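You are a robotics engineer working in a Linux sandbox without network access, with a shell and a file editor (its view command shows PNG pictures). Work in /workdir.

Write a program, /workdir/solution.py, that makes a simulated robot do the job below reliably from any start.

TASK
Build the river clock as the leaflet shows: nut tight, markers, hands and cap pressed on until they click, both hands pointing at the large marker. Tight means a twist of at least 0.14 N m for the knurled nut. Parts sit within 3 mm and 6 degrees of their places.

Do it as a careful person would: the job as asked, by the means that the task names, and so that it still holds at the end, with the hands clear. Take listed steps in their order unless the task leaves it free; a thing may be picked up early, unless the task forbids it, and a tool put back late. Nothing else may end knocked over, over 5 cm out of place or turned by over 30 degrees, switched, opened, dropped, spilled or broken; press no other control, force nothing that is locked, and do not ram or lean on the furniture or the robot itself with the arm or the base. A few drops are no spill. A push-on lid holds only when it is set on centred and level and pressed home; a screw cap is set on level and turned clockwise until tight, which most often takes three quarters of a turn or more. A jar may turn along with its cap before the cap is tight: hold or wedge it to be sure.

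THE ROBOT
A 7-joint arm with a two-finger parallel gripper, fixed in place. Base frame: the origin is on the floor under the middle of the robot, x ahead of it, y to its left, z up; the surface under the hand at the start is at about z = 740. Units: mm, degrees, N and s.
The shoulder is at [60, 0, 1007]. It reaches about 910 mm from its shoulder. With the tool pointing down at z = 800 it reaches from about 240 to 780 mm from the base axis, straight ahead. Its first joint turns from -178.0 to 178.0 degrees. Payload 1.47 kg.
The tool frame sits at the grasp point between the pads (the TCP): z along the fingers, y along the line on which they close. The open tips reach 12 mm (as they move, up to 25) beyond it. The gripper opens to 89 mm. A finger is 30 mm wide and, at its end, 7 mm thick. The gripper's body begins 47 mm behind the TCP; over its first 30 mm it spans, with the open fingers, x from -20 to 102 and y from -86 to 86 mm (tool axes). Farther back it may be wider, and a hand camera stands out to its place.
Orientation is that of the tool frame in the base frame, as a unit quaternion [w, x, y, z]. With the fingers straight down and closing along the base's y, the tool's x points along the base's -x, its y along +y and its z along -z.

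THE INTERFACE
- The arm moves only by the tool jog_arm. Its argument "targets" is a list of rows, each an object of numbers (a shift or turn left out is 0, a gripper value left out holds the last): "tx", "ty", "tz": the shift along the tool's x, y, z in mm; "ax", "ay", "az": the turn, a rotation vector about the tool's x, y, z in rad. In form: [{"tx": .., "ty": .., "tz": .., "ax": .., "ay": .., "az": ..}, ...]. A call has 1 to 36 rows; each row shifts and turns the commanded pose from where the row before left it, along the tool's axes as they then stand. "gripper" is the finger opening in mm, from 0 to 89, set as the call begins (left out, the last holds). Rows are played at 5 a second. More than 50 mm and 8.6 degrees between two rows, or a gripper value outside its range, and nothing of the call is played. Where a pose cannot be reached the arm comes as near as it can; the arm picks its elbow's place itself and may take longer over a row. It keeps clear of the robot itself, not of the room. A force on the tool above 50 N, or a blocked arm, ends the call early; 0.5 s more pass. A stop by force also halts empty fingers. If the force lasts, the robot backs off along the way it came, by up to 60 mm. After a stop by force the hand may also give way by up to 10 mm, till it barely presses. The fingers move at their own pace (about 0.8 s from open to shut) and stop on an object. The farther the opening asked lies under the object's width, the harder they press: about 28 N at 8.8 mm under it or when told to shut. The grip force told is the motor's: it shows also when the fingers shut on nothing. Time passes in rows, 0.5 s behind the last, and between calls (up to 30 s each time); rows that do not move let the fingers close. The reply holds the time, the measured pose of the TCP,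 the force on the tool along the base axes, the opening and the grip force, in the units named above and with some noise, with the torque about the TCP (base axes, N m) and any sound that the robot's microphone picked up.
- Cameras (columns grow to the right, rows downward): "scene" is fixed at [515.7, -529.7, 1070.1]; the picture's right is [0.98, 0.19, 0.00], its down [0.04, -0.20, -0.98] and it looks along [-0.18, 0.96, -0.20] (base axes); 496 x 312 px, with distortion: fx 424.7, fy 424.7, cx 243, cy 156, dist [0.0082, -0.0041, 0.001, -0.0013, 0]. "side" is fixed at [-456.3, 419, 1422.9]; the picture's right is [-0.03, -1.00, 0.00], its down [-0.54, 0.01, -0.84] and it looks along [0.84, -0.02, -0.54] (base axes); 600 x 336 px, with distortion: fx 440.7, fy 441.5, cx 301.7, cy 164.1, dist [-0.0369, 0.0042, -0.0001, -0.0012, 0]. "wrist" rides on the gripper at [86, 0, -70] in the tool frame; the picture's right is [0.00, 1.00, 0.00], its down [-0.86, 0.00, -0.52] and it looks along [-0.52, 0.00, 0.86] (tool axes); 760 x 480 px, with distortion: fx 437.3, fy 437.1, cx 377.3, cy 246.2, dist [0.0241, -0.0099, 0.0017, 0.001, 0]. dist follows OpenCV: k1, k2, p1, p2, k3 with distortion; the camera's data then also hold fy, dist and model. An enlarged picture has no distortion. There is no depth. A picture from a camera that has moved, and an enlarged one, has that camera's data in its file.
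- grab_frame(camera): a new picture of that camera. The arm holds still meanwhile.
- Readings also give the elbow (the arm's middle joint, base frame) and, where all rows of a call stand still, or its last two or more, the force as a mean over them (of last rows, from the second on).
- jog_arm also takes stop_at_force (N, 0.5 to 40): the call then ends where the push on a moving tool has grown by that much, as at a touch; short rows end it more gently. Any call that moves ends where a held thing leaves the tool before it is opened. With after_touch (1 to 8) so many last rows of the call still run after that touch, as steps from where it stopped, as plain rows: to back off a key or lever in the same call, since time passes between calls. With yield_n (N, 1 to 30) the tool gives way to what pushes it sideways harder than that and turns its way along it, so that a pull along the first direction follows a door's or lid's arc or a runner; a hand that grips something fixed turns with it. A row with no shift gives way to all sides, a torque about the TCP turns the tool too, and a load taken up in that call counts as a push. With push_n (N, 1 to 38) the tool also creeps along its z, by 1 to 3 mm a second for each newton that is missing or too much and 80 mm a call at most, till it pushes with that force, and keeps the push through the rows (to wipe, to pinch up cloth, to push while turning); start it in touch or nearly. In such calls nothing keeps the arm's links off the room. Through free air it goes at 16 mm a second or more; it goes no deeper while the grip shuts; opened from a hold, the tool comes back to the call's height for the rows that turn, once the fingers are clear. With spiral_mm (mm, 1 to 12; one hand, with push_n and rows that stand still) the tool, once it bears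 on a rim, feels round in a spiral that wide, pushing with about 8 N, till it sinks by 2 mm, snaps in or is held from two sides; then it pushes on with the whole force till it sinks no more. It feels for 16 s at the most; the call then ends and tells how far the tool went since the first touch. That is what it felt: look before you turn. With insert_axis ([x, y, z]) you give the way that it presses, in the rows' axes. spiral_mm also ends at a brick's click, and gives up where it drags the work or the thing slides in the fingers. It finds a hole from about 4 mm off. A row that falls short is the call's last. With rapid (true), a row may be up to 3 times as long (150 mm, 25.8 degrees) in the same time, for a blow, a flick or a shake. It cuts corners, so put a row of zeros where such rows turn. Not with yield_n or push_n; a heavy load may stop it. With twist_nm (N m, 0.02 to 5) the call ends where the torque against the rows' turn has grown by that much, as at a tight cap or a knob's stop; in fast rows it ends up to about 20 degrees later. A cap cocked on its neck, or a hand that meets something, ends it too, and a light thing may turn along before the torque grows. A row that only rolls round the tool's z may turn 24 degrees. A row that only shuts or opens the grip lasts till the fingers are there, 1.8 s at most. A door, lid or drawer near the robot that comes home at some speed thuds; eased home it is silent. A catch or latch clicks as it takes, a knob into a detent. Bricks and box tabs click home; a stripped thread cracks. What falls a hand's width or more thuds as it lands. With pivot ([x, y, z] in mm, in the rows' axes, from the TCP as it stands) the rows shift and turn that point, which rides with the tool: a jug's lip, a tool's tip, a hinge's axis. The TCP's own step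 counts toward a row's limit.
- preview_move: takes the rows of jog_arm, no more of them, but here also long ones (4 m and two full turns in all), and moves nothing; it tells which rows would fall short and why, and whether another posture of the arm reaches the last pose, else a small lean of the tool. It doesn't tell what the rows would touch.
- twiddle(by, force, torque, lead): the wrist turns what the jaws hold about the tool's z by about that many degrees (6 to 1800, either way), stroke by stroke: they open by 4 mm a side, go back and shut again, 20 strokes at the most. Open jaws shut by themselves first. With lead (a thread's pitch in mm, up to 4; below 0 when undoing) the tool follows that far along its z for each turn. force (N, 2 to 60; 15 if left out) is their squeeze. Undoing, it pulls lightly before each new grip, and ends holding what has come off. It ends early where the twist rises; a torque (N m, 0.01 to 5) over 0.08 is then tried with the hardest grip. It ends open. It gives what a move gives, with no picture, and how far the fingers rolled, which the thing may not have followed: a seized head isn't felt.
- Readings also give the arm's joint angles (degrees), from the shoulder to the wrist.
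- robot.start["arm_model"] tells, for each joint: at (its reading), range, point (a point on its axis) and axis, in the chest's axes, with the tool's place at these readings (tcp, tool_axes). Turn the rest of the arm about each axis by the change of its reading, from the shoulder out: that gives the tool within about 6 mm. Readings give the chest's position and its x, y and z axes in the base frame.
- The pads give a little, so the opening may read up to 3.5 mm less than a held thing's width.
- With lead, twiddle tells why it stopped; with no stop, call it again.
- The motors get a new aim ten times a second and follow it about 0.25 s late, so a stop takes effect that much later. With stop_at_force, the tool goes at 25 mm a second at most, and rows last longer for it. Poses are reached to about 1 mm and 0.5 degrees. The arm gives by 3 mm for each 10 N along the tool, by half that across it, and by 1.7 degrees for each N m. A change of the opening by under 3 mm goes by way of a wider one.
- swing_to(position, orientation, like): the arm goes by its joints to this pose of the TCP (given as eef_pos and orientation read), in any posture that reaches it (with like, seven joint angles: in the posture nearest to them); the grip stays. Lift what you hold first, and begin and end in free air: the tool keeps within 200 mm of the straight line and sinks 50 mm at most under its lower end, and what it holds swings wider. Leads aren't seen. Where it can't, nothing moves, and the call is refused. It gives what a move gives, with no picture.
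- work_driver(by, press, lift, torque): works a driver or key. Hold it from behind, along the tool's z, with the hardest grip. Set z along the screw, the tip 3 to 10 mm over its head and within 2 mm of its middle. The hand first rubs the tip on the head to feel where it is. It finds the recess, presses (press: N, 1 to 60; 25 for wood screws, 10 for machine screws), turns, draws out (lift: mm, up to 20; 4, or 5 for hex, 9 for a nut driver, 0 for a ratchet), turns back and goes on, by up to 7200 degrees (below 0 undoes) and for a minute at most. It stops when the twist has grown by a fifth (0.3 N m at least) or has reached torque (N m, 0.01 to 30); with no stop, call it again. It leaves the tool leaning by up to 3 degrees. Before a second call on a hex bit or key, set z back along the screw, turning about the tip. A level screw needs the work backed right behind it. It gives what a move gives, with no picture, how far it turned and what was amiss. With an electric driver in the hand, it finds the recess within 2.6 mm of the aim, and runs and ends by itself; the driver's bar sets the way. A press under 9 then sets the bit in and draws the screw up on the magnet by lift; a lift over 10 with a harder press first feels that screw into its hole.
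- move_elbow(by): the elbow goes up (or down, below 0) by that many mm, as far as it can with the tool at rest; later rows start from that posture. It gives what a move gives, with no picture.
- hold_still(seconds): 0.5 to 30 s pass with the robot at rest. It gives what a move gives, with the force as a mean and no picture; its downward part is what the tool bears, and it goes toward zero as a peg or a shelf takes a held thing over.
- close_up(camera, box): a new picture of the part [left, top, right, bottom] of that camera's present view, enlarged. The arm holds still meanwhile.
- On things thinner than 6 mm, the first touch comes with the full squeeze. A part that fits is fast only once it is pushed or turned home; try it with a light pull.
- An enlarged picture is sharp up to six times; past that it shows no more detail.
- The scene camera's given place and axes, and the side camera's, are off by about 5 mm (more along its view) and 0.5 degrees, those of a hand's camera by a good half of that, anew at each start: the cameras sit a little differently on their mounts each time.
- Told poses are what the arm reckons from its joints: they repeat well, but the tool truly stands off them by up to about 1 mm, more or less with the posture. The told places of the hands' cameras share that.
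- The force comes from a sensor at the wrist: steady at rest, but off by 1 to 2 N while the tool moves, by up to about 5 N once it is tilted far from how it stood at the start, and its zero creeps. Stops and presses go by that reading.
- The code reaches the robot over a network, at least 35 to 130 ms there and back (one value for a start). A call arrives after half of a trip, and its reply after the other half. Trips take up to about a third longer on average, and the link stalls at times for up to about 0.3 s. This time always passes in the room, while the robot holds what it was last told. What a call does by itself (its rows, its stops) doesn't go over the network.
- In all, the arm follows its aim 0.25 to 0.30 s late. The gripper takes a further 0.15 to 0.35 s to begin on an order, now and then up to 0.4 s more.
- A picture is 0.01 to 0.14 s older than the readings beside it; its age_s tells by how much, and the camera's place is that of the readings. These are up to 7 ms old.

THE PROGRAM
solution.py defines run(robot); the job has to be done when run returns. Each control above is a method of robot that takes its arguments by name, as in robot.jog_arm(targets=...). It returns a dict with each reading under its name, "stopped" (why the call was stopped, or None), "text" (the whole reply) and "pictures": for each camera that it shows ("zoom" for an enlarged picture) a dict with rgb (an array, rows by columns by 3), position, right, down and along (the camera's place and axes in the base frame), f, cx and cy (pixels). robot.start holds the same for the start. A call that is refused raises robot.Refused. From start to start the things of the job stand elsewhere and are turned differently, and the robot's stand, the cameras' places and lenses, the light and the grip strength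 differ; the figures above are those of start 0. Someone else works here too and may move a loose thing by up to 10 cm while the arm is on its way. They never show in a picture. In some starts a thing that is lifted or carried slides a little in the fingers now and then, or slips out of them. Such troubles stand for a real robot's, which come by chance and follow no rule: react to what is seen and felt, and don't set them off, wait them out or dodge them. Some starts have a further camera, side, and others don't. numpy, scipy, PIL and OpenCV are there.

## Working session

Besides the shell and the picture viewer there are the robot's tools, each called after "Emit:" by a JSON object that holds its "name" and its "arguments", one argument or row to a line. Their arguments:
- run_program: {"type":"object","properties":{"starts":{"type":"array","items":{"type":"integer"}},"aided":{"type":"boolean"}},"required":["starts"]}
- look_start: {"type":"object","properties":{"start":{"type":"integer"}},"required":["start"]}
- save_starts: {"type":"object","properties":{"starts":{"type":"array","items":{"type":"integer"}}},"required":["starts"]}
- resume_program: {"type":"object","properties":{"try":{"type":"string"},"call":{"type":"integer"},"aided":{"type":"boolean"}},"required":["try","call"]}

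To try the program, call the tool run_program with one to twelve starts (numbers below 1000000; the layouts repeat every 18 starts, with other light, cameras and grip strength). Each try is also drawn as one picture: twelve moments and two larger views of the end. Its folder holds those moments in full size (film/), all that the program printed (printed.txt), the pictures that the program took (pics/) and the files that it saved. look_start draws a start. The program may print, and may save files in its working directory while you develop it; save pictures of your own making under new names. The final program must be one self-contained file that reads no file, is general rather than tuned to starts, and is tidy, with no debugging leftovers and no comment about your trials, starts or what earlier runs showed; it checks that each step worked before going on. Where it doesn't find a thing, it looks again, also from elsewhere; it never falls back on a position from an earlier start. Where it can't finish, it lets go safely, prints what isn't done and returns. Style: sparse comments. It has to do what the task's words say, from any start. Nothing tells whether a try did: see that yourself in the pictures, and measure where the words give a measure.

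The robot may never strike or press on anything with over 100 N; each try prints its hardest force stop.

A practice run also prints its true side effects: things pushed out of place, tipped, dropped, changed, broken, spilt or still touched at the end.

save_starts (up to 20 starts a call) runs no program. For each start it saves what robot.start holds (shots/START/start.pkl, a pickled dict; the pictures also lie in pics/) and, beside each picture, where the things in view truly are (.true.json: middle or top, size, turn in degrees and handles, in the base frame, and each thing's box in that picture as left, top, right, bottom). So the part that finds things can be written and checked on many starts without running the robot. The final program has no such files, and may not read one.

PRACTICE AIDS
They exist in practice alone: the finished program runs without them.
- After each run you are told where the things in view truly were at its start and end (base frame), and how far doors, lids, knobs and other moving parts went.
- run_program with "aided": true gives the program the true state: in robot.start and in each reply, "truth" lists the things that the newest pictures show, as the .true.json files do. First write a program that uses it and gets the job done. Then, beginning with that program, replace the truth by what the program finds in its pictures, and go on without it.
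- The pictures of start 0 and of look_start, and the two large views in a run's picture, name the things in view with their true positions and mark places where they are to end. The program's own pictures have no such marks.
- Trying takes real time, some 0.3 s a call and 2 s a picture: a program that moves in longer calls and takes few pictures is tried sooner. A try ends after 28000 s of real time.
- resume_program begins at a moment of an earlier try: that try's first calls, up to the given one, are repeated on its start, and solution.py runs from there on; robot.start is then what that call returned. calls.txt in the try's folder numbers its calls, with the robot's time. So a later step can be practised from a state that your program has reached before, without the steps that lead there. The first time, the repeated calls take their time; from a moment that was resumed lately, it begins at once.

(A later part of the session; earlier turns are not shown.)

```bash
cd /workdir; for s in 15 9; do echo == $s; grep -E '^(\*|!!)' runs/033_start$s/log.txt | cut -c1-150; done
```

```text
== 15
* face True 251.68,424.04,764.04 -42.51 [8, 8, 8, 8] TRUE-est 0.6,-0.1,-0.0 yaw -43.0 tilt 0 mount 0.748,-2.859,1.938,-0.044,0.043,-0.148
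* jig 413.22,314.67,751.27 -44.99
* locate True movement 644.0,-49.8,738.3 58.9 axis 0.0,0.0,1.0 TRUE-est 1.0,-0.2,1.7 yaw -121.0 tilt 0
* hold movement 0.4,0.0,30.7 slide,turn 0.3,0.0 TRUE-est 1.0,-1.2,1.7 yaw -121.0 tilt 0
* took movement 644.0,-49.8,768.6 yaw 329 lean 0 w 56/69
* hold movement 0.4,0.0,30.7 slide,turn 0.1,0.0 TRUE-est 0.5,0.2,1.1 yaw -45.0 tilt 0
* lowered -1.3 
* face True 251.79,423.95,763.91 -42.54 [8] TRUE-est 0.5,0.0,0.1 yaw -43.0 tilt 0
* pinches 1.0s [(235, -1), (240, -1)]
* face True 251.66,423.59,763.48 -42.54 [8] TRUE-est 0.6,0.4,0.5 yaw -43.0 tilt 0
* held face 235 -1 offset -1.0,-0.0,2.0 yaw -44.4 TRUE-est 0.6,-0.2,-0.0 yaw -44.0 tilt 0 shaft -0.1,0.1,0.0 ray 0.7,0.7,0.0
* face True 413.63,315.99,769.86 -45.20 [8] TRUE-est 0.5,0.1,0.1 yaw -45.0 tilt 0
* shaft 413.09,315.63,751.27 0.84 TRUE-est 0.9,0.4,0.7 yaw -45.0 tilt 0
* washer on False 0.46
* locate True washer 580.0,-0.4,764.9 0.0 axis 0.0,0.0,1.0 TRUE-est 1.0,-0.6,1.1 yaw -135.0 tilt 0
* hold washer -0.5,0.0,21.3 slide,turn 0.5,0.0 TRUE-est 1.3,0.0,1.1 yaw -135.0 tilt 0
* took washer 580.0,-0.4,786.0 yaw 405 lean 0 w 25/38
* hold washer -0.5,0.0,21.3 slide,turn 0.5,0.0 TRUE-est 0.8,0.3,1.1 yaw -135.0 tilt 0
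* lowered 4.1 
* shaft 413.16,315.56,751.27 0.86 TRUE-est 0.8,0.4,0.7 yaw -45.0 tilt 0
* washer on True 0.85
* shaft 413.29,315.70,751.27 0.75 TRUE-est 0.7,0.3,0.7 yaw -45.0 tilt 0
* nut height None
* locate True nut 519.5,188.0,739.1 0.0 axis 0.0,0.0,1.0 TRUE-est 0.5,0.0,0.9 yaw 159.0 tilt 0
* hold nut -0.3,0.0,27.8 slide,turn 2.4,0.0 TRUE-est 0.5,-0.0,0.9 yaw 159.0 tilt 0
* took nut 519.5,188.0,766.8 yaw 22 lean 0 w 22/35
* hold nut -0.3,0.0,27.8 slide,turn 2.2,0.0 TRUE-est 1.3,-0.6,0.8 yaw -67.0 tilt 1
* lowered -0.3 
* twist 0.220
* shaft 412.79,314.58,751.27 0.68 TRUE-est 1.2,0.4,0.7 yaw -46.0 tilt 0
* nut height 34.77809704679839
* face True 413.12,315.07,769.85 -47.25 [8] TRUE-est 0.9,0.2,0.2 yaw -47.0 tilt 0
* face True 413.23,315.20,769.52 -47.24 [8] TRUE-est 0.8,0.0,0.5 yaw -47.0 tilt 0
* locate True cap 553.9,273.2,740.2 0.0 axis 0.0,0.0,1.0 TRUE-est 0.1,-0.2,-0.2 yaw -173.0 tilt 0
* locate True small marker 579.0,241.7,740.3 0.0 axis 0.0,0.0,1.0 TRUE-est 0.0,-0.7,-0.3 yaw -27.0 tilt 0
* hold small marker 0.4,0.0,35.0 slide,turn 0.7,0.0 TRUE-est 0.1,-0.8,-0.3 yaw -27.0 tilt 0
* took small marker 579.0,241.7,774.9 yaw 25 lean 0 w 12/25
* hold small marker 0.4,0.0,35.0 slide,turn 0.7,0.0 TRUE-est 0.2,-0.0,-0.2 yaw -9.0 tilt 1
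* lowered 0.5 snap
* seated True small marker -0.3,-0.2,-0.9 0.0 0.67 TRUE-est 0.7,0.3,-0.2 yaw -9.0 tilt 0
* face True 413.16,315.08,769.81 -47.14 [8] TRUE-est 0.8,0.2,0.2 yaw -47.0 tilt 0
* locate True small marker 313.2,181.9,740.5 0.0 axis 0.0,0.0,1.0 TRUE-est -0.2,0.1,-0.5 yaw -17.0 tilt 0
* hold small marker 0.2,-0.0,35.4 slide,turn 1.2,0.0 TRUE-est 0.7,-0.7,-0.5 yaw -18.0 tilt 2
* took small marker 313.2,181.9,775.2 yaw 36 lean 0 w 12/25
* hold small marker 0.2,-0.0,35.4 slide,turn 1.2,0.0 TRUE-est 0.3,0.2,-0.3 yaw -10.0 tilt 2
* lowered -0.3 snap
* seated True small marker -0.2,-0.0,-0.9 0.0 0.68 TRUE-est 0.3,0.1,-0.5 yaw -11.0 tilt 0
* face True 413.23,315.19,769.95 -47.03 [8] TRUE-est 0.8,0.1,0.0 yaw -47.0 tilt 0
* locate True large marker 379.6,111.7,740.4 0.0 axis 0.0,0.0,1.0 TRUE-est 0.4,-0.7,-0.4 yaw -169.0 tilt 0
* locate True small marker 479.4,46.4,745.9 -136.1 axis -0.7,-0.7,0.0 TRUE-est -5.4,-6.4,-6.9 yaw -46.0 tilt 90
* hold small marker -23.3,-0.0,20.1 slide,turn 0.2,0.0 TRUE-est -5.6,-6.2,-6.9 yaw -46.0 tilt 90
* took small marker 462.5,30.1,766.0 yaw -136 lean 0 w 12/25
* locate True small marker 411.5,249.2,784.1 0.0 axis 0.0,0.0,1.0 TRUE-est 0.5,-0.2,-0.1 yaw -143.0 tilt 0
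* hold small marker 0.1,0.0,34.8 slide,turn 0.9,0.0 TRUE-est 0.4,0.0,-0.1 yaw -143.0 tilt 1
* took small marker 411.5,249.2,818.8 yaw 35 lean 0 w 12/25
* hold small marker 0.1,0.0,34.8 slide,turn 0.9,0.0 TRUE-est 0.4,-0.2,0.4 yaw -135.0 tilt 1
* lowered -0.3 snap
* seated True small marker -0.3,-0.3,-0.9 0.0 0.68 TRUE-est 0.0,-0.6,-0.7 yaw -135.0 tilt 0
* face True 413.08,315.11,769.87 -46.99 [8] TRUE-est 0.9,0.1,0.1 yaw -47.0 tilt 0
* locate True large marker 379.8,111.6,740.4 0.0 axis 0.0,0.0,1.0 TRUE-est 0.2,-0.6,-0.4 yaw -169.0 tilt 0
* hold large marker -0.7,-0.0,34.2 slide,turn 0.9,0.0 TRUE-est 0.3,0.3,-0.4 yaw -169.0 tilt 0
* took large marker 379.8,111.6,775.1 yaw 19 lean 0 w 16/29
* hold large marker -0.7,-0.0,34.2 slide,turn 1.1,0.0 TRUE-est 0.8,0.3,-0.7 yaw 155.0 tilt 1
* lowered -0.1 snap
* seated True large marker 0.2,-0.0,-0.7 0.0 0.72 TRUE-est 0.6,-0.4,-0.6 yaw 155.0 tilt 0
* face True 413.28,315.24,770.25 -46.93 [8] TRUE-est 0.7,0.0,-0.2 yaw -47.0 tilt 0
* shaft 412.78,314.69,751.27 0.74 TRUE-est 1.2,0.3,0.7 yaw -46.0 tilt 0
* locate True hour hand 647.6,280.2,740.2 69.1 axis 0.0,0.0,1.0 TRUE-est 0.0,-0.2,-0.2 yaw -21.0 tilt 0
* hold hour hand -0.4,-0.0,27.3 slide,turn 0.6,0.7 TRUE-est 0.6,-0.1,-0.2 yaw -20.0 tilt 0
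* took hour hand 647.6,280.2,767.4 yaw 69 lean 0 w 16/29
* hold hour hand -0.4,-0.0,27.3 slide,turn 0.9,0.5 TRUE-est 0.6,-0.4,0.2 yaw -46.0 tilt 0
* lowered 0.7 snap
* seated True hour hand 0.3,0.2,0.4 1.0 0.72 TRUE-est 1.4,-0.1,0.0 yaw -46.0 tilt 0
* face True 413.59,315.46,769.67 -46.74 [8] TRUE-est 0.4,-0.2,0.3 yaw -47.0 tilt 0
* shaft 413.48,315.44,751.27 0.68 TRUE-est 0.5,-0.4,0.7 yaw -46.0 tilt 0
* locate True minute hand 657.9,52.6,739.6 32.3 axis 0.0,0.0,1.0 TRUE-est 0.4,-0.3,0.4 yaw -58.0 tilt 0
* hold minute hand 0.1,0.0,26.9 slide,turn -0.6,0.0 TRUE-est 0.4,-0.2,0.4 yaw -58.0 tilt 0
* took minute hand 657.9,52.6,766.8 yaw 32 lean 0 w 14/27
* hold minute hand 0.1,0.0,26.9 slide,turn 0.3,0.1 TRUE-est 0.5,0.3,0.4 yaw -47.0 tilt 0
* lowered -0.2 snap
* seated True minute hand 0.1,-0.5,0.1 0.0 0.80 TRUE-est 0.4,-0.4,0.0 yaw -47.0 tilt 0
* shaft 413.88,314.82,751.27 0.79 TRUE-est 0.1,0.2,0.7 yaw -45.0 tilt 0
* locate True cap 553.9,273.3,740.6 0.0 axis 0.0,0.0,1.0 TRUE-est 0.1,-0.3,-0.6 yaw -173.0 tilt 0
* hold cap 0.2,-0.0,27.0 slide,turn -0.0,0.0 TRUE-est 0.3,-0.6,-0.6 yaw -173.0 tilt 0
* took cap 553.9,273.3,767.7 yaw 29 lean 0 w 12/25
* hold cap 0.2,-0.0,27.0 slide,turn 0.3,0.0 TRUE-est -0.2,-0.5,-1.1 yaw -157.0 tilt 0
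* lowered 2.3 
* seated True cap -0.7,-0.6,0.7 0.0 0.98 TRUE-est 0.1,-0.8,0.0 yaw -157.0 tilt 0
!! The clock is built.
== 9
* face True 217.31,456.85,763.97 -47.43 [8, 8, 8, 8] TRUE-est -0.3,-0.6,0.0 yaw -47.0 tilt 0 mount 2.682,-1.781,-4.959,0.012,-0.041,-0.031
* jig 378.76,350.67,751.50 -44.96
* locate True movement 690.0,61.9,738.4 11.6 axis 0.0,0.0,1.0 TRUE-est 0.0,0.1,1.6 yaw -78.0 tilt 0
* hold movement 0.0,0.0,29.8 slide,turn -0.2,0.0 TRUE-est -0.1,0.4,1.6 yaw -78.0 tilt 0
* took movement 690.0,61.9,768.7 yaw 12 lean 0 w 56/69
* hold movement 0.0,0.0,29.8 slide,turn 0.1,0.0 TRUE-est -0.0,0.2,1.8 yaw -45.0 tilt 0
* lowered 0.0 
* face True 217.02,456.71,763.70 -47.42 [8] TRUE-est -0.0,-0.5,0.3 yaw -47.0 tilt 0
* pinches 1.2s [(235, -1), (240, -1), (245, -1), (250, -1)]
* face True 216.75,456.72,764.29 -47.44 [7] TRUE-est 0.2,-0.5,-0.3 yaw -47.0 tilt 0
* held face 235 -1 offset -1.0,0.0,2.4 yaw -44.0 TRUE-est 0.7,-0.6,-1.6 yaw -44.0 tilt 1 shaft -0.5,0.5,0.0 ray 0.7,0.7,0.0
* face True 379.13,351.84,769.64 -45.30 [8] TRUE-est -0.0,-0.7,0.4 yaw -45.0 tilt 0
* shaft 378.74,351.38,751.50 0.85 TRUE-est -0.7,-0.4,0.5 yaw -45.0 tilt 0
* washer on False 0.40
* locate True washer 502.6,56.7,765.2 0.0 axis 0.0,0.0,1.0 TRUE-est -0.6,0.3,0.8 yaw -140.0 tilt 0
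* hold washer -0.4,0.0,21.2 slide,turn 0.9,0.0 TRUE-est -0.5,0.2,0.8 yaw -140.0 tilt 1
* took washer 502.6,56.7,786.3 yaw 400 lean 0 w 25/38
* hold washer -0.4,0.0,21.2 slide,turn 1.1,0.0 TRUE-est -0.2,0.4,0.2 yaw -135.0 tilt 1
* lowered 4.5 
* shaft 378.67,351.18,751.50 0.83 TRUE-est -0.7,-0.2,0.5 yaw -45.0 tilt 0
* washer on True 0.89
* shaft 378.44,351.05,751.50 0.71 TRUE-est -0.4,-0.1,0.5 yaw -45.0 tilt 0
* nut height None
* locate True nut 466.1,225.5,739.9 0.0 axis 0.0,0.0,1.0 TRUE-est -0.1,-0.5,0.1 yaw -175.0 tilt 0
* hold nut -0.2,0.0,27.8 slide,turn 3.2,0.0 TRUE-est -1.0,0.3,0.1 yaw -174.0 tilt 1
* took nut 466.1,225.5,767.6 yaw 22 lean 0 w 22/35
* hold nut -0.2,0.0,27.8 slide,turn 2.9,0.0 TRUE-est 1.4,-0.3,0.6 yaw -33.0 tilt 1
* lowered 0.8 
* twist 0.220
* shaft 378.59,350.67,751.50 0.68 TRUE-est -0.6,-0.7,0.5 yaw -46.0 tilt 0
* nut height 35.211651830104984
* face True 379.08,350.92,769.91 -47.53 [8] TRUE-est -0.2,-0.6,0.1 yaw -48.0 tilt 0
* face True 379.02,350.92,769.94 -47.53 [8] TRUE-est -0.1,-0.6,0.1 yaw -48.0 tilt 0
* locate True large marker 475.3,180.0,756.6 0.0 axis 0.0,-0.0,-1.0 TRUE-est -0.3,0.0,-16.6 yaw -128.0 tilt 180
* locate True cap 496.9,181.9,740.5 0.0 axis 0.0,0.0,1.0 TRUE-est 0.1,0.1,-0.5 yaw -138.0 tilt 0
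* locate True small marker 557.8,32.2,740.4 0.0 axis 0.0,0.0,1.0 TRUE-est -0.8,-0.2,-0.4 yaw -66.0 tilt 0
* hold small marker 0.2,0.0,34.9 slide,turn 0.1,0.0 TRUE-est -0.8,-0.4,-0.4 yaw -66.0 tilt 1
* took small marker 557.8,32.2,775.0 yaw 4 lean 0 w 12/25
* hold small marker 0.2,0.0,34.9 slide,turn 0.9,0.0 TRUE-est -0.7,0.1,-0.2 yaw -28.0 tilt 0
* lowered -0.4 snap
* seated True small marker -0.4,-0.1,-1.4 0.0 0.72 TRUE-est 0.1,-0.2,-0.6 yaw -28.0 tilt 0
* face True 379.09,351.02,769.65 -47.46 [8] TRUE-est -0.1,-0.8,0.4 yaw -47.0 tilt 0
* locate True small marker 390.9,56.2,740.3 0.0 axis 0.0,0.0,1.0 TRUE-est -0.9,-0.2,-0.3 yaw 145.0 tilt 0
* hold small marker -0.1,0.0,34.6 slide,turn 0.3,0.0 TRUE-est -1.0,0.4,-0.3 yaw 145.0 tilt 0
* took small marker 390.9,56.2,774.9 yaw 10 lean 0 w 12/25
* hold small marker -0.1,0.0,34.6 slide,turn 1.2,0.0 TRUE-est -0.8,-1.1,-0.2 yaw 178.0 tilt 0
* lowered -0.0 snap
* seated True small marker -0.2,-0.2,0.1 0.0 0.68 TRUE-est -0.4,-0.1,-0.3 yaw 178.0 tilt 0
* face True 378.91,350.96,769.65 -47.51 [8] TRUE-est 0.0,-0.6,0.4 yaw -48.0 tilt 0
* locate True small marker 527.3,-23.8,740.4 0.0 axis 0.0,0.0,1.0 TRUE-est -0.3,-0.2,-0.4 yaw -13.0 tilt 0
* hold small marker 0.1,0.0,34.8 slide,turn -0.1,0.0 TRUE-est -0.3,-0.5,-0.4 yaw -13.0 tilt 1
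* took small marker 527.3,-23.8,775.0 yaw -3 lean 0 w 12/25
* hold small marker 0.1,0.0,34.8 slide,turn 1.0,0.0 TRUE-est -0.5,-0.4,0.1 yaw 33.0 tilt 1
* lowered -0.1 snap
* seated True small marker 0.3,0.1,-0.1 0.0 0.69 TRUE-est -0.0,-0.7,-0.3 yaw 33.0 tilt 0
* face True 379.03,350.82,769.80 -47.60 [8] TRUE-est -0.1,-0.5,0.2 yaw -48.0 tilt 0
* locate True large marker 475.0,179.8,756.1 0.0 axis 0.0,-0.0,-1.0 TRUE-est 0.0,0.2,-16.1 yaw -128.0 tilt 180
* hold large marker -10.2,0.0,10.8 slide,turn 0.0,0.0 TRUE-est -0.1,-0.4,-16.1 yaw -128.0 tilt 180
* took large marker 485.5,182.8,766.8 yaw 16 lean 0 w 16/29
* locate True large marker 489.8,221.5,748.9 119.9 axis -0.5,0.9,0.0 TRUE-est -4.8,6.5,-14.9 yaw 46.0 tilt 71
* hold large marker -23.4,0.0,18.4 slide,turn 7.3,0.0 TRUE-est -3.4,5.7,-14.9 yaw 51.0 tilt 71
* took large marker 478.0,241.9,767.1 yaw 120 lean 0 w 16/29
* locate True large marker 374.9,286.6,784.2 0.0 axis 0.0,0.0,1.0 TRUE-est -0.9,-0.6,-0.2 yaw 86.0 tilt 0
* hold large marker 0.3,-0.0,35.4 slide,turn -0.2,0.0 TRUE-est -1.0,-0.5,-0.2 yaw 86.0 tilt 0
* took large marker 374.9,286.6,818.9 yaw 42 lean 0 w 16/29
* hold large marker 0.3,-0.0,35.4 slide,turn 0.7,0.0 TRUE-est -1.2,-0.5,0.5 yaw 86.0 tilt 0
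* lowered -0.2 snap
* seated True large marker 0.0,0.0,-0.2 0.0 0.69 TRUE-est -0.8,0.4,-0.5 yaw 87.0 tilt 0
* face True 378.96,351.02,769.83 -47.39 [8] TRUE-est 0.0,-0.8,0.2 yaw -47.0 tilt 0
* shaft 378.54,350.86,751.50 0.71 TRUE-est -0.5,0.1,0.5 yaw -46.0 tilt 0
* locate True hour hand 576.7,247.3,739.7 -159.8 axis 0.0,0.0,1.0 TRUE-est -0.6,-0.1,0.3 yaw 110.0 tilt 0
* hold hour hand -0.4,0.0,29.0 slide,turn 0.5,-0.7 TRUE-est 0.1,0.1,0.3 yaw 109.0 tilt 1
* took hour hand 576.7,247.3,768.4 yaw 41 lean 0 w 16/29
* locate True hour hand 569.9,244.4,740.0 104.1 axis 0.0,0.0,1.0 TRUE-est -0.3,0.0,0.0 yaw 14.0 tilt 0
* hold hour hand -0.3,-0.0,26.9 slide,turn -0.1,-0.1 TRUE-est 0.6,0.0,0.0 yaw 14.0 tilt 0
* took hour hand 569.9,244.4,767.2 yaw 104 lean 0 w 16/29
* hold hour hand -0.3,-0.0,26.9 slide,turn 1.0,-0.2 TRUE-est -0.1,0.3,-0.1 yaw -48.0 tilt 0
* lowered -0.0 snap
* seated True hour hand 0.4,0.2,0.7 0.1 0.79 TRUE-est -0.5,-0.1,-0.2 yaw -47.0 tilt 0
* face True 379.33,351.15,769.49 -46.83 [8] TRUE-est -0.4,0.1,0.5 yaw -47.0 tilt 0
* shaft 379.03,351.04,751.50 0.72 TRUE-est -1.0,-0.0,0.5 yaw -45.0 tilt 0
* locate True minute hand 658.1,191.6,740.3 93.6 axis 0.0,0.0,1.0 TRUE-est -0.5,-0.5,-0.3 yaw 4.0 tilt 0
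* hold minute hand 0.2,0.0,28.4 slide,turn 0.3,0.2 TRUE-est -0.8,-0.0,-0.3 yaw 3.0 tilt 1
* took minute hand 658.1,191.6,768.9 yaw 18 lean 0 w 14/27
* locate True minute hand 577.8,197.2,740.8 53.9 axis 0.0,0.0,1.0 TRUE-est -0.7,-0.0,-0.8 yaw -36.0 tilt 0
* hold minute hand 0.3,0.0,26.7 slide,turn 0.5,0.7 TRUE-est -0.1,-0.7,-0.8 yaw -36.0 tilt 1
* took minute hand 577.8,197.2,767.9 yaw 54 lean 0 w 14/27
* hold minute hand 0.3,0.0,26.7 slide,turn 0.4,0.7 TRUE-est -0.1,-0.1,-1.3 yaw -46.0 tilt 1
* lowered 0.9 snap
* seated True minute hand -0.2,0.0,0.6 0.4 0.81 TRUE-est -0.9,-0.3,-0.2 yaw -46.0 tilt 0
* shaft 378.83,351.00,751.50 0.84 TRUE-est -0.8,0.0,0.5 yaw -45.0 tilt 0
* locate True cap 496.3,184.4,740.5 0.0 axis 0.0,0.0,1.0 TRUE-est -0.3,-0.4,-0.5 yaw -137.0 tilt 0
* hold cap 0.1,-0.0,27.7 slide,turn -0.6,0.0 TRUE-est -0.2,-0.4,-0.5 yaw -137.0 tilt 0
* took cap 496.3,184.4,767.6 yaw 23 lean 0 w 12/25
* hold cap 0.1,-0.0,27.7 slide,turn -0.3,0.0 TRUE-est -0.7,0.2,-0.5 yaw -115.0 tilt 0
* lowered 1.5 
* seated True cap -0.6,-0.6,0.7 0.0 0.86 TRUE-est -0.8,-1.0,-0.2 yaw -115.0 tilt 0
!! The clock is built.
```

View /workdir/runs/033_start15/film.png

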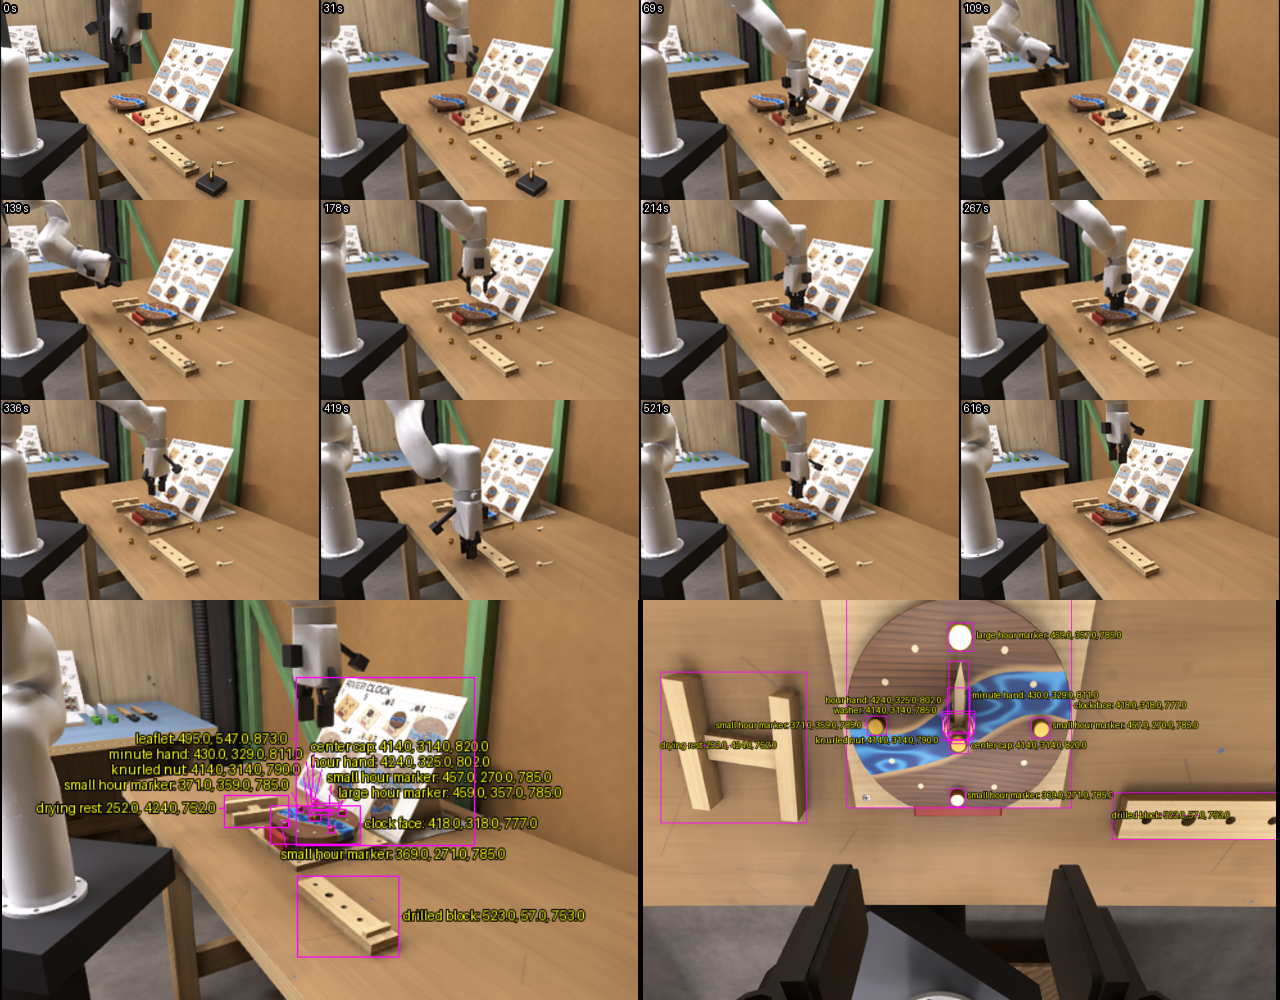

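Emit:
{"name": "run_program", "arguments": {
  "starts": [110,121,148,124,115,116,119,21],
  "aided": true
}}

```text
start 110: the program ran to its end; ended at 774 s after 474 calls; force stops 0; side effects: none; picture: runs/034_start110/film.png
truly, at the start (base frame, mm): clock movement middle [682.0, 228.0, 774.0], turned -141.0 degrees; clock face middle [344.0, 473.0, 771.0], turned -45.0 degrees; washer middle [670.0, -24.0, 767.0], turned -133.0 degrees; large hour marker middle [507.0, 58.0, 748.0], turned 108.0 degrees; small hour marker middle [566.0, 204.0, 748.0], turned 179.0 degrees; small hour marker middle [685.0, 28.0, 748.0], turned 19.0 degrees; small hour marker middle [757.0, 151.0, 748.0], turned 22.0 degrees; knurled nut middle [610.0, 174.0, 744.0], turned -84.0 degrees; hour hand middle [723.0, 169.0, 744.0], turned -31.0 degrees; minute hand middle [810.0, 90.0, 744.0], turned -7.0 degrees; center cap middle [655.0, 85.0, 745.0], turned -156.0 degrees; drying rest middle [340.0, 469.0, 752.0], turned -57.0 degrees; leaflet middle [669.0, 484.0, 873.0], turned -46.0 degrees
truly, at the end (base frame, mm): clock movement middle [484.0, 315.0, 786.0], turned -45.0 degrees; clock face middle [489.0, 318.0, 777.0], turned -44.0 degrees; washer middle [484.0, 314.0, 785.0], turned -137.0 degrees; large hour marker middle [528.0, 359.0, 785.0], turned 132.0 degrees; small hour marker middle [530.0, 272.0, 785.0], turned -152.0 degrees; small hour marker middle [442.0, 269.0, 785.0], turned 40.0 degrees; small hour marker middle [440.0, 357.0, 785.0], turned 62.0 degrees; knurled nut middle [484.0, 315.0, 790.0], turned 29.0 degrees; hour hand middle [495.0, 325.0, 802.0], turned -45.0 degrees; minute hand middle [500.0, 331.0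, 811.0], turned -44.0 degrees; center cap middle [484.0, 315.0, 820.0], turned -120.0 degrees; leaflet middle [669.0, 484.0, 873.0], turned -46.0 degrees; drying rest middle [340.0, 469.0, 752.0], turned -57.0 degrees; drilled block middle [611.0, 31.0, 753.0], turned -43.0 degrees
marker at 3: the fingers missed the small marker
minute hand: the fingers missed the minute hand
The clock is built.

start 121: the program ran to its end; ended at 596 s after 397 calls; force stops 0; side effects: none; picture: runs/034_start121/film.png
truly, at the start (base frame, mm): clock movement middle [785.0, 99.0, 774.0], turned -24.0 degrees; clock face middle [227.0, 562.0, 771.0], turned -10.0 degrees; washer middle [598.0, 105.0, 767.0], turned -138.0 degrees; large hour marker middle [606.0, 290.0, 748.0], turned 17.0 degrees; small hour marker middle [515.0, 283.0, 748.0], turned 141.0 degrees; small hour marker middle [593.0, 199.0, 748.0], turned -62.0 degrees; small hour marker middle [506.0, 108.0, 748.0], turned 97.0 degrees; knurled nut middle [548.0, 313.0, 744.0], turned -139.0 degrees; hour hand middle [572.0, 243.0, 744.0], turned -60.0 degrees; minute hand middle [682.0, 140.0, 744.0], turned -62.0 degrees; center cap middle [611.0, 335.0, 745.0], turned 150.0 degrees; drilled block middle [544.0, 165.0, 753.0], turned -48.0 degrees
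truly, at the end (base frame, mm): clock movement middle [449.0, 421.0, 786.0], turned 45.0 degrees; clock face middle [453.0, 425.0, 777.0], turned -46.0 degrees; washer middle [449.0, 421.0, 785.0], turned -136.0 degrees; large hour marker middle [493.0, 464.0, 785.0], turned 34.0 degrees; small hour marker middle [492.0, 377.0, 785.0], turned 153.0 degrees; small hour marker middle [405.0, 378.0, 785.0], turned -38.0 degrees; small hour marker middle [406.0, 465.0, 785.0], turned 125.0 degrees; knurled nut middle [449.0, 421.0, 790.0], turned -31.0 degrees; hour hand middle [459.0, 431.0, 802.0], turned -46.0 degrees; minute hand middle [464.0, 437.0, 811.0], turned -45.0 degrees; center cap middle [449.0, 421.0, 820.0], turned -172.0 degrees; leaflet middle [594.0, 595.0, 873.0], turned -46.0 degrees; drying rest middle [226.0, 556.0, 752.0], turned -21.0 degrees; drilled block middle [544.0, 165.0, 753.0], turned -48.0 degrees
The clock is built.

start 148: the program ran to its end; ended at 2704 s after 1076 calls; force stops 0; side effects: none; picture: runs/034_start148/film.png
truly, at the start (base frame, mm): clock movement middle [742.0, 317.0, 774.0], turned -50.0 degrees; clock face middle [444.0, 517.0, 771.0], turned -29.0 degrees; washer middle [722.0, 70.0, 767.0], turned -135.0 degrees; large hour marker middle [638.0, 154.0, 758.0], turned -135.0 degrees; small hour marker middle [522.0, 150.0, 748.0], turned 9.0 degrees; small hour marker middle [664.0, 1.0, 748.0], turned 164.0 degrees; small hour marker middle [585.0, 62.0, 748.0], turned 106.0 degrees; knurled nut middle [491.0, 228.0, 744.0], turned -123.0 degrees; hour hand middle [758.0, 145.0, 744.0], turned -97.0 degrees; minute hand middle [826.0, 233.0, 744.0], turned -53.0 degrees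; center cap middle [673.0, 266.0, 745.0], turned -148.0 degrees; drilled block middle [665.0, 127.0, 753.0], turned -45.0 degrees
truly, at the end (base frame, mm): clock movement middle [626.0, 277.0, 780.0], turned -45.0 degrees; clock face middle [444.0, 517.0, 771.0], turned -29.0 degrees; washer middle [722.0, 70.0, 767.0], turned -135.0 degrees; large hour marker middle [638.0, 154.0, 758.0], turned -135.0 degrees; small hour marker middle [522.0, 150.0, 748.0], turned 9.0 degrees; small hour marker middle [664.0, 1.0, 748.0], turned 164.0 degrees; small hour marker middle [585.0, 62.0, 748.0], turned 106.0 degrees; knurled nut middle [491.0, 228.0, 744.0], turned -123.0 degrees; hour hand middle [758.0, 145.0, 744.0], turned -97.0 degrees; minute hand middle [826.0, 233.0, 744.0], turned -53.0 degrees; center cap middle [673.0, 266.0, 745.0], turned -148.0 degrees; drying rest middle [442.0, 512.0, 752.0], turned -41.0 degrees
movement: the arm stopped on its way: stopped in row 10: the held thing left the tool; the commanded pose is now the measured one
movement: no movement could be found and taken
movement: no movement could be found and taken
movement: no movement could be found and taken
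movement: no movement could be found and taken
movement: no movement could be found and taken
Stopped: the movement could not be fitted. Not done: movement, face, washer, nut, marker at 3, marker at 6, marker at 9, marker at 12, hour hand, minute hand, cap.

start 124: the program ran to its end; ended at 709 s after 438 calls; force stops 0; side effects: none; picture: runs/034_start124/film.png
truly, at the start (base frame, mm): clock movement middle [645.0, 103.0, 774.0], turned 37.0 degrees; clock face middle [313.0, 674.0, 771.0], turned -25.0 degrees; washer middle [616.0, 176.0, 767.0], turned -135.0 degrees; large hour marker middle [532.0, 260.0, 758.0], turned -135.0 degrees; small hour marker middle [426.0, 287.0, 748.0], turned -16.0 degrees; small hour marker middle [701.0, 231.0, 748.0], turned -62.0 degrees; small hour marker middle [466.0, 254.0, 748.0], turned 88.0 degrees; knurled nut middle [639.0, 398.0, 744.0], turned 148.0 degrees; hour hand middle [650.0, 326.0, 744.0], turned -84.0 degrees; minute hand middle [753.0, 403.0, 744.0], turned -16.0 degrees; center cap middle [532.0, 343.0, 745.0], turned -136.0 degrees; drilled block middle [559.0, 233.0, 753.0], turned -45.0 degrees
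truly, at the end (base frame, mm): clock movement middle [449.0, 492.0, 786.0], turned 45.0 degrees; clock face middle [453.0, 497.0, 777.0], turned -43.0 degrees; washer middle [449.0, 493.0, 785.0], turned -136.0 degrees; large hour marker middle [492.0, 538.0, 785.0], turned -118.0 degrees; small hour marker middle [407.0, 447.0, 785.0], turned -7.0 degrees; small hour marker middle [404.0, 535.0, 785.0], turned -35.0 degrees; small hour marker middle [495.0, 450.0, 785.0], turned 104.0 degrees; knurled nut middle [449.0, 492.0, 790.0], turned -104.0 degrees; hour hand middle [460.0, 503.0, 802.0], turned -44.0 degrees; minute hand middle [759.0, 407.0, 744.0], turned -15.0 degrees; center cap middle [532.0, 343.0, 745.0], turned -136.0 degrees; leaflet middle [645.0, 659.0, 873.0], turned -45.0 degrees; drilled block middle [559.0, 233.0, 753.0], turned -45.0 degrees
minute hand: the fingers missed the minute hand
minute hand: the fingers missed the minute hand
minute hand: the fingers missed the minute hand
minute hand: the fingers missed the minute hand
minute hand: the fingers missed the minute hand
minute hand: the fingers missed the minute hand
Stopped: the minute hand could not be fitted. Not done: minute hand, cap.

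start 115: the program ran to its end; ended at 666 s after 423 calls; force stops 0; side effects: none; picture: runs/034_start115/film.png
truly, at the start (base frame, mm): clock movement middle [707.0, 227.0, 774.0], turned -159.0 degrees; clock face middle [260.0, 363.0, 771.0], turned -25.0 degrees; washer middle [533.0, -4.0, 767.0], turned -150.0 degrees; large hour marker middle [618.0, 170.0, 748.0], turned -28.0 degrees; small hour marker middle [548.0, 134.0, 748.0], turned 63.0 degrees; small hour marker middle [620.0, 90.0, 748.0], turned -125.0 degrees; small hour marker middle [698.0, 134.0, 748.0], turned 123.0 degrees; knurled nut middle [608.0, 253.0, 744.0], turned 7.0 degrees; hour hand middle [774.0, 335.0, 744.0], turned 0.0 degrees; minute hand middle [686.0, 59.0, 744.0], turned -23.0 degrees; center cap middle [634.0, 133.0, 745.0], turned -32.0 degrees; drilled block middle [493.0, 67.0, 753.0], turned -60.0 degrees
truly, at the end (base frame, mm): clock movement middle [485.0, 314.0, 786.0], turned -135.0 degrees; clock face middle [489.0, 317.0, 777.0], turned -46.0 degrees; washer middle [485.0, 314.0, 785.0], turned -136.0 degrees; large hour marker middle [530.0, 357.0, 785.0], turned 0.0 degrees; small hour marker middle [440.0, 271.0, 785.0], turned 91.0 degrees; small hour marker middle [528.0, 269.0, 785.0], turned -90.0 degrees; small hour marker middle [442.0, 358.0, 785.0], turned 155.0 degrees; knurled nut middle [485.0, 314.0, 790.0], turned 152.0 degrees; hour hand middle [495.0, 324.0, 802.0], turned -46.0 degrees; minute hand middle [500.0, 329.0, 811.0], turned -46.0 degrees; center cap middle [485.0, 314.0, 820.0], turned 0.0 degrees; leaflet middle [617.0, 544.0, 873.0], turned -46.0 degrees; drying rest middle [258.0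, 358.0, 752.0], turned -37.0 degrees; drilled block middle [493.0, 67.0, 753.0], turned -60.0 degrees
hour hand: the fingers missed the hour hand
The clock is built.

start 116: the program ran to its end; ended at 692 s after 445 calls; force stops 0; side effects: none; picture: runs/034_start116/film.png
truly, at the start (base frame, mm): clock movement middle [531.0, 315.0, 774.0], turned 10.0 degrees; clock face middle [125.0, 541.0, 771.0], turned -54.0 degrees; washer middle [510.0, 70.0, 767.0], turned -135.0 degrees; large hour marker middle [426.0, 154.0, 758.0], turned -135.0 degrees; small hour marker middle [277.0, 280.0, 748.0], turned 121.0 degrees; small hour marker middle [540.0, 227.0, 748.0], turned 116.0 degrees; small hour marker middle [385.0, 148.0, 748.0], turned 144.0 degrees; knurled nut middle [428.0, 265.0, 744.0], turned -34.0 degrees; hour hand middle [698.0, 330.0, 744.0], turned 5.0 degrees; minute hand middle [640.0, 294.0, 744.0], turned -16.0 degrees; center cap middle [316.0, 177.0, 745.0], turned -78.0 degrees; drilled block middle [453.0, 127.0, 753.0], turned -45.0 degrees
truly, at the end (base frame, mm): clock movement middle [344.0, 385.0, 786.0], turned 45.0 degrees; clock face middle [348.0, 389.0, 777.0], turned -44.0 degrees; washer middle [344.0, 386.0, 785.0], turned -135.0 degrees; large hour marker middle [388.0, 430.0, 785.0], turned -120.0 degrees; small hour marker middle [388.0, 342.0, 785.0], turned -64.0 degrees; small hour marker middle [300.0, 429.0, 785.0], turned 136.0 degrees; small hour marker middle [301.0, 341.0, 785.0], turned 142.0 degrees; knurled nut middle [344.0, 385.0, 790.0], turned 59.0 degrees; hour hand middle [354.0, 396.0, 802.0], turned -44.0 degrees; minute hand middle [359.0, 401.0, 811.0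], turned -44.0 degrees; center cap middle [344.0, 386.0, 820.0], turned -68.0 degrees; leaflet middle [518.0, 580.0, 873.0], turned -46.0 degrees; drying rest middle [120.0, 538.0, 752.0], turned -66.0 degrees; drilled block middle [453.0, 127.0, 753.0], turned -45.0 degrees
marker at 3: the small marker slid in the fingers
marker at 3: the arm stopped on its way: stopped in row 8: the held thing left the tool; the commanded pose is now the measured one
The clock is built.

start 119: the program ran to its end; ended at 644 s after 423 calls; force stops 0; side effects: none; picture: runs/034_start119/film.png
truly, at the start (base frame, mm): clock movement middle [643.0, 101.0, 774.0], turned 128.0 degrees; clock face middle [278.0, 497.0, 771.0], turned -27.0 degrees; washer middle [600.0, 44.0, 767.0], turned -136.0 degrees; large hour marker middle [447.0, 82.0, 748.0], turned -163.0 degrees; small hour marker middle [455.0, 198.0, 748.0], turned 98.0 degrees; small hour marker middle [585.0, -10.0, 748.0], turned -163.0 degrees; small hour marker middle [517.0, 41.0, 748.0], turned 18.0 degrees; knurled nut middle [555.0, 241.0, 744.0], turned -118.0 degrees; hour hand middle [628.0, 253.0, 744.0], turned 24.0 degrees; minute hand middle [759.0, 242.0, 744.0], turned -52.0 degrees; center cap middle [542.0, 302.0, 745.0], turned 145.0 degrees; drying rest middle [276.0, 492.0, 752.0], turned -39.0 degrees; leaflet middle [547.0, 563.0, 873.0], turned -40.0 degrees
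truly, at the end (base frame, mm): clock movement middle [414.0, 384.0, 786.0], turned 135.0 degrees; clock face middle [418.0, 389.0, 777.0], turned -44.0 degrees; washer middle [413.0, 385.0, 785.0], turned -134.0 degrees; large hour marker middle [457.0, 430.0, 785.0], turned 172.0 degrees; small hour marker middle [459.0, 342.0, 785.0], turned 118.0 degrees; small hour marker middle [369.0, 428.0, 785.0], turned -116.0 degrees; small hour marker middle [371.0, 340.0, 785.0], turned 61.0 degrees; knurled nut middle [414.0, 384.0, 790.0], turned 6.0 degrees; hour hand middle [424.0, 395.0, 802.0], turned -44.0 degrees; minute hand middle [429.0, 401.0, 811.0], turned -43.0 degrees; center cap middle [414.0, 384.0, 820.0], turned 158.0 degrees; leaflet middle [547.0, 563.0, 873.0], turned -40.0 degrees; drying rest middle [275.0, 492.0, 752.0], turned -39.0 degrees; drilled block middle [543.0, 102.0, 753.0], turned -46.0 degrees
marker at 6: the small marker slid in the fingers
The clock is built.

start 21: the program ran to its end; ended at 657 s after 440 calls; force stops 0; side effects: none; picture: runs/034_start21/film.png
truly, at the start (base frame, mm): clock movement middle [739.0, 33.0, 774.0], turned -40.0 degrees; clock face middle [340.0, 561.0, 771.0], turned -6.0 degrees; washer middle [651.0, 70.0, 767.0], turned -135.0 degrees; large hour marker middle [483.0, 191.0, 748.0], turned 19.0 degrees; small hour marker middle [459.0, 162.0, 748.0], turned 14.0 degrees; small hour marker middle [552.0, 237.0, 748.0], turned -169.0 degrees; small hour marker middle [481.0, 130.0, 748.0], turned 25.0 degrees; knurled nut middle [609.0, 271.0, 744.0], turned 175.0 degrees; hour hand middle [651.0, 155.0, 744.0], turned 9.0 degrees; minute hand middle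 [714.0, 231.0, 744.0], turned 5.0 degrees; center cap middle [674.0, 288.0, 745.0], turned 116.0 degrees; drilled block middle [594.0, 127.0, 753.0], turned -45.0 degrees
truly, at the end (base frame, mm): clock movement middle [484.0, 385.0, 786.0], turned -45.0 degrees; clock face middle [488.0, 389.0, 777.0], turned -46.0 degrees; washer middle [484.0, 384.0, 785.0], turned -137.0 degrees; large hour marker middle [529.0, 428.0, 785.0], turned 47.0 degrees; small hour marker middle [440.0, 342.0, 785.0], turned 36.0 degrees; small hour marker middle [528.0, 341.0, 785.0], turned -159.0 degrees; small hour marker middle [441.0, 430.0, 785.0], turned 53.0 degrees; knurled nut middle [484.0, 385.0, 790.0], turned -71.0 degrees; hour hand middle [495.0, 395.0, 802.0], turned -46.0 degrees; minute hand middle [500.0, 400.0, 811.0], turned -46.0 degrees; center cap middle [484.0, 385.0, 820.0], turned 137.0 degrees; leaflet middle [657.0, 570.0, 873.0], turned -45.0 degrees; drying rest middle [340.0, 555.0, 752.0], turned -18.0 degrees; drilled block middle [594.0, 127.0, 753.0], turned -45.0 degrees
The clock is built.
```

```bash
cd /workdir; grep -nE -B7 -A2 'missed the' runs/034_start124/log.txt | cut -c1-190 | head -34; echo; grep -nE -B5 'missed the' runs/034_start110/log.txt | cut -c1-190;  grep -nE -B5 'missed the' runs/034_start115/log.txt | cut -c1-190
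```

```text
326-* shaft 447.84,491.97,751.05 0.77 TRUE-est 1.2,0.0,0.9 yaw 45.0 tilt 0
327- #324 510 go<close_ups 700.5,342.7,814.2 y99.1,22.2 d 0.4,-0.4,-1.0 F 0.3,0.6,-0.6 T -0.04,0.06,0.03 w 39.9 0
328- #326 513 go<close_ups 724.2,385.8,816.1 y29.1,21.8 d -0.1,0.9,0.9 F 0.0,0.9,0.8 T -0.13,0.06,-0.04 w 39.9 0
329-* locate True minute hand 744.6,381.6,741.4 73.8 axis 0.0,0.0,1.0 TRUE-est 2.3,0.3,-1.4 yaw -16.0 tilt 0
330- #328 516 go<take 745.4,381.9,777.9 y29.1,21.9 d 0.0,-0.1,-1.3 F -0.1,0.9,0.9 T -0.14,0.03,-0.05 w 26.7 0
331- #329 517 feel<take 745.4,382.0,773.2 y29.1,22.0 d 0.0,-0.0,0.3 F 0.0,0.8,1.2 T -0.14,0.05,-0.04 w 26.7 0
332- #330 519 grip<take 745.5,382.2,774.4 y29.1,22.0 d 0.1,0.2,1.5 F -0.2,1.0,2.2 T -0.16,0.07,-0.05 w 0.0 22
333:!! minute hand: the fingers missed the minute hand
334- #331 520 grip<get_free 745.3,382.0,773.2 y29.1,22.0 d -0.2,-0.2,-1.2 F -0.1,1.1,2.2 T -0.13,0.04,-0.04 w 9.9 0
335- #332 522 get_free<persist 745.4,382.3,813.8 y29.1,22.0 d -0.1,0.1,-0.6 F -0.1,1.2,1.3 T -0.19,0.05,-0.06 w 9.9 0
--
359-* shaft 447.55,492.23,751.05 0.74 TRUE-est 1.5,-0.2,0.9 yaw 45.0 tilt 0
360- #345 549 go<close_ups 689.1,337.9,815.1 y99.0,21.9 d -0.6,-0.0,-0.1 F 0.6,0.4,-0.5 T -0.05,0.06,0.04 w 39.9 0
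361- #347 552 go<close_ups 727.0,386.6,815.7 y29.0,22.1 d -0.1,-0.2,0.5 F 0.2,0.9,1.2 T -0.16,0.07,-0.04 w 39.9 0
362-* locate True minute hand 747.4,383.5,741.7 73.3 axis 0.0,0.0,1.0 TRUE-est 2.1,-0.6,-1.7 yaw -17.0 tilt 0
363- #349 555 go<take 748.3,383.8,779.4 y29.0,22.1 d 0.1,-0.2,-0.1 F 0.1,1.2,1.3 T -0.18,0.09,-0.05 w 26.7 0
364- #350 556 feel<take 747.7,383.9,773.2 y29.0,22.1 d -0.5,-0.1,0.0 F 0.2,1.0,1.1 T -0.16,0.08,-0.04 w 26.7 0
365- #351 558 grip<take 747.9,383.8,774.4 y29.0,22.1 d -0.3,-0.2,1.2 F 0.0,0.9,2.4 T -0.19,0.07,-0.05 w 0.0 22
366:!! minute hand: the fingers missed the minute hand
367- #352 560 grip<get_free 747.8,383.9,772.8 y29.0,22.1 d -0.1,0.1,-1.6 F -0.1,0.9,2.3 T -0.18,0.08,-0.05 w 9.9 0
368- #353 561 get_free<persist 747.9,383.9,813.3 y29.0,22.1 d 0.0,0.1,-1.1 F -0.1,1.4,1.4 T -0.22,0.06,-0.07 w 9.9 0
--
392-* shaft 447.65,492.44,751.05 0.77 TRUE-est 1.4,-0.4,0.9 yaw 45.0 tilt 0
393- #366 587 go<close_ups 691.9,339.1,815.0 y98.9,22.0 d -0.0,-0.1,-0.2 F 0.5,0.5,-0.5 T -0.05,0.03,0.02 w 39.9 0
394- #368 590 go<close_ups 729.2,388.5,816.0 y29.1,22.0 d -0.1,0.4,0.8 F 0.1,0.9,1.4 T -0.16,0.03,-0.06 w 39.9 0
395-* locate True minute hand 749.1,385.0,741.8 73.6 axis 0.0,0.0,1.0 TRUE-est 2.4,-0.0,-1.8 yaw -17.0 tilt 0
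396- #370 593 go<take 749.7,385.5,779.2 y29.3,22.0 d -0.2,0.1,-0.5 F -0.1,0.9,1.4 T -0.15,0.05,-0.04 w 26.7 0
397- #371 594 feel<take 749.5,385.3,773.1 y29.3,22.0 d -0.4,-0.1,-0.2 F 0.0,0.9,1.6 T -0.16,0.07,-0.04 w 26.7 0
398- #372 596 grip<take 749.7,385.2,774.2 y29.3,22.0 d -0.2,-0.2,0.9 F 0.0,0.8,2.5 T -0.15,0.09,-0.04 w 0.0 22
399:!! minute hand: the fingers missed the minute hand
400- #373 597 grip<get_free 749.4,385.1,772.7 y29.3,22.0 d -0.3,-0.1,-1.5 F -0.2,0.8,2.6 T -0.15,0.03,-0.05 w 9.9 0
401- #374 599 get_free<persist 749.7,385.5,813.6 y29.3,22.0 d 0.0,0.3,-0.6 F 0.0,1.0,1.2 T -0.17,0.06,-0.05 w 9.9 0
--
425-* shaft 448.07,492.85,751.05 0.81 TRUE-est 0.9,-0.9,0.9 yaw 45.0 tilt 0

208- #204 342 go<close_ups 564.2,204.8,820.8 y22.3,0.1 d 0.1,0.6,0.4 F -0.1,0.0,-0.0 T 0.00,-0.01,0.02 w 39.4 0
209-* locate True small marker 565.9,204.2,740.6 0.0 axis 0.0,0.0,1.0 TRUE-est 0.1,-0.2,-0.6 yaw 179.0 tilt 0
210- #206 344 go<take 565.6,204.0,787.2 y22.3,-0.0 d -0.3,-0.2,-0.3 F -0.0,-0.1,-0.5 T 0.00,-0.01,0.02 w 24.5 0
211- #207 346 feel<take 565.6,203.9,775.3 y21.7,0.1 d -0.3,-0.3,0.1 F 0.0,0.1,-0.1 T -0.02,0.00,0.01 w 24.5 0
212- #208 347 grip<take 565.6,203.9,775.3 y21.7,0.1 d -0.3,-0.3,0.1 F -0.0,-0.1,-0.0 T 0.02,-0.01,0.02 w 0.0 23
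213:!! marker at 3: the fingers missed the small marker
--
403- #390 649 go<close_ups 780.7,84.3,815.2 y5.3,22.2 d 0.2,0.3,-0.1 F -0.1,-0.1,-0.1 T -0.02,-0.05,0.03 w 40.1 0
404-* locate True minute hand 806.4,68.3,741.6 82.5 axis 0.0,0.0,1.0 TRUE-est 0.9,-0.1,-1.6 yaw -7.0 tilt 0
405- #392 652 go<take 806.9,67.7,778.2 y5.3,22.1 d -0.4,-0.7,-1.2 F 0.0,-0.2,-0.3 T -0.01,-0.04,0.03 w 26.9 0
406- #393 653 feel<take 806.7,69.0,773.2 y5.3,22.2 d -0.6,0.6,0.2 F -0.2,0.1,0.0 T -0.05,-0.05,0.02 w 26.9 0
407- #394 654 grip<take 807.5,69.0,775.5 y5.3,21.9 d 0.2,0.6,2.5 F -0.7,-0.1,1.6 T -0.03,0.00,0.03 w 0.0 22
408:!! minute hand: the fingers missed the minute hand
304- #302 468 go<close_ups 751.4,299.5,809.0 y54.3,31.9 d 0.7,-0.2,-0.4 F 0.0,-0.1,-0.4 T 0.03,0.00,0.02 w 40.2 0
305-* locate True hour hand 774.2,319.3,740.3 90.1 axis 0.0,0.0,1.0 TRUE-est -0.2,0.7,-0.3 yaw 0.0 tilt 0
306- #304 472 go<take 771.8,316.4,778.3 y54.0,32.1 d -0.1,0.3,0.3 F 0.1,-0.3,-0.6 T 0.09,0.01,0.01 w 28.9 0
307- #305 473 feel<take 771.6,316.6,772.1 y53.9,32.0 d -0.3,0.5,-0.0 F -0.2,-0.6,-0.5 T 0.12,-0.03,0.02 w 28.9 0
308- #306 475 grip<take 771.6,316.6,772.1 y53.9,32.0 d -0.3,0.5,-0.0 F 0.1,-0.5,-0.2 T 0.08,-0.01,0.02 w 0.0 23
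309:!! hour hand: the fingers missed the hour hand
```

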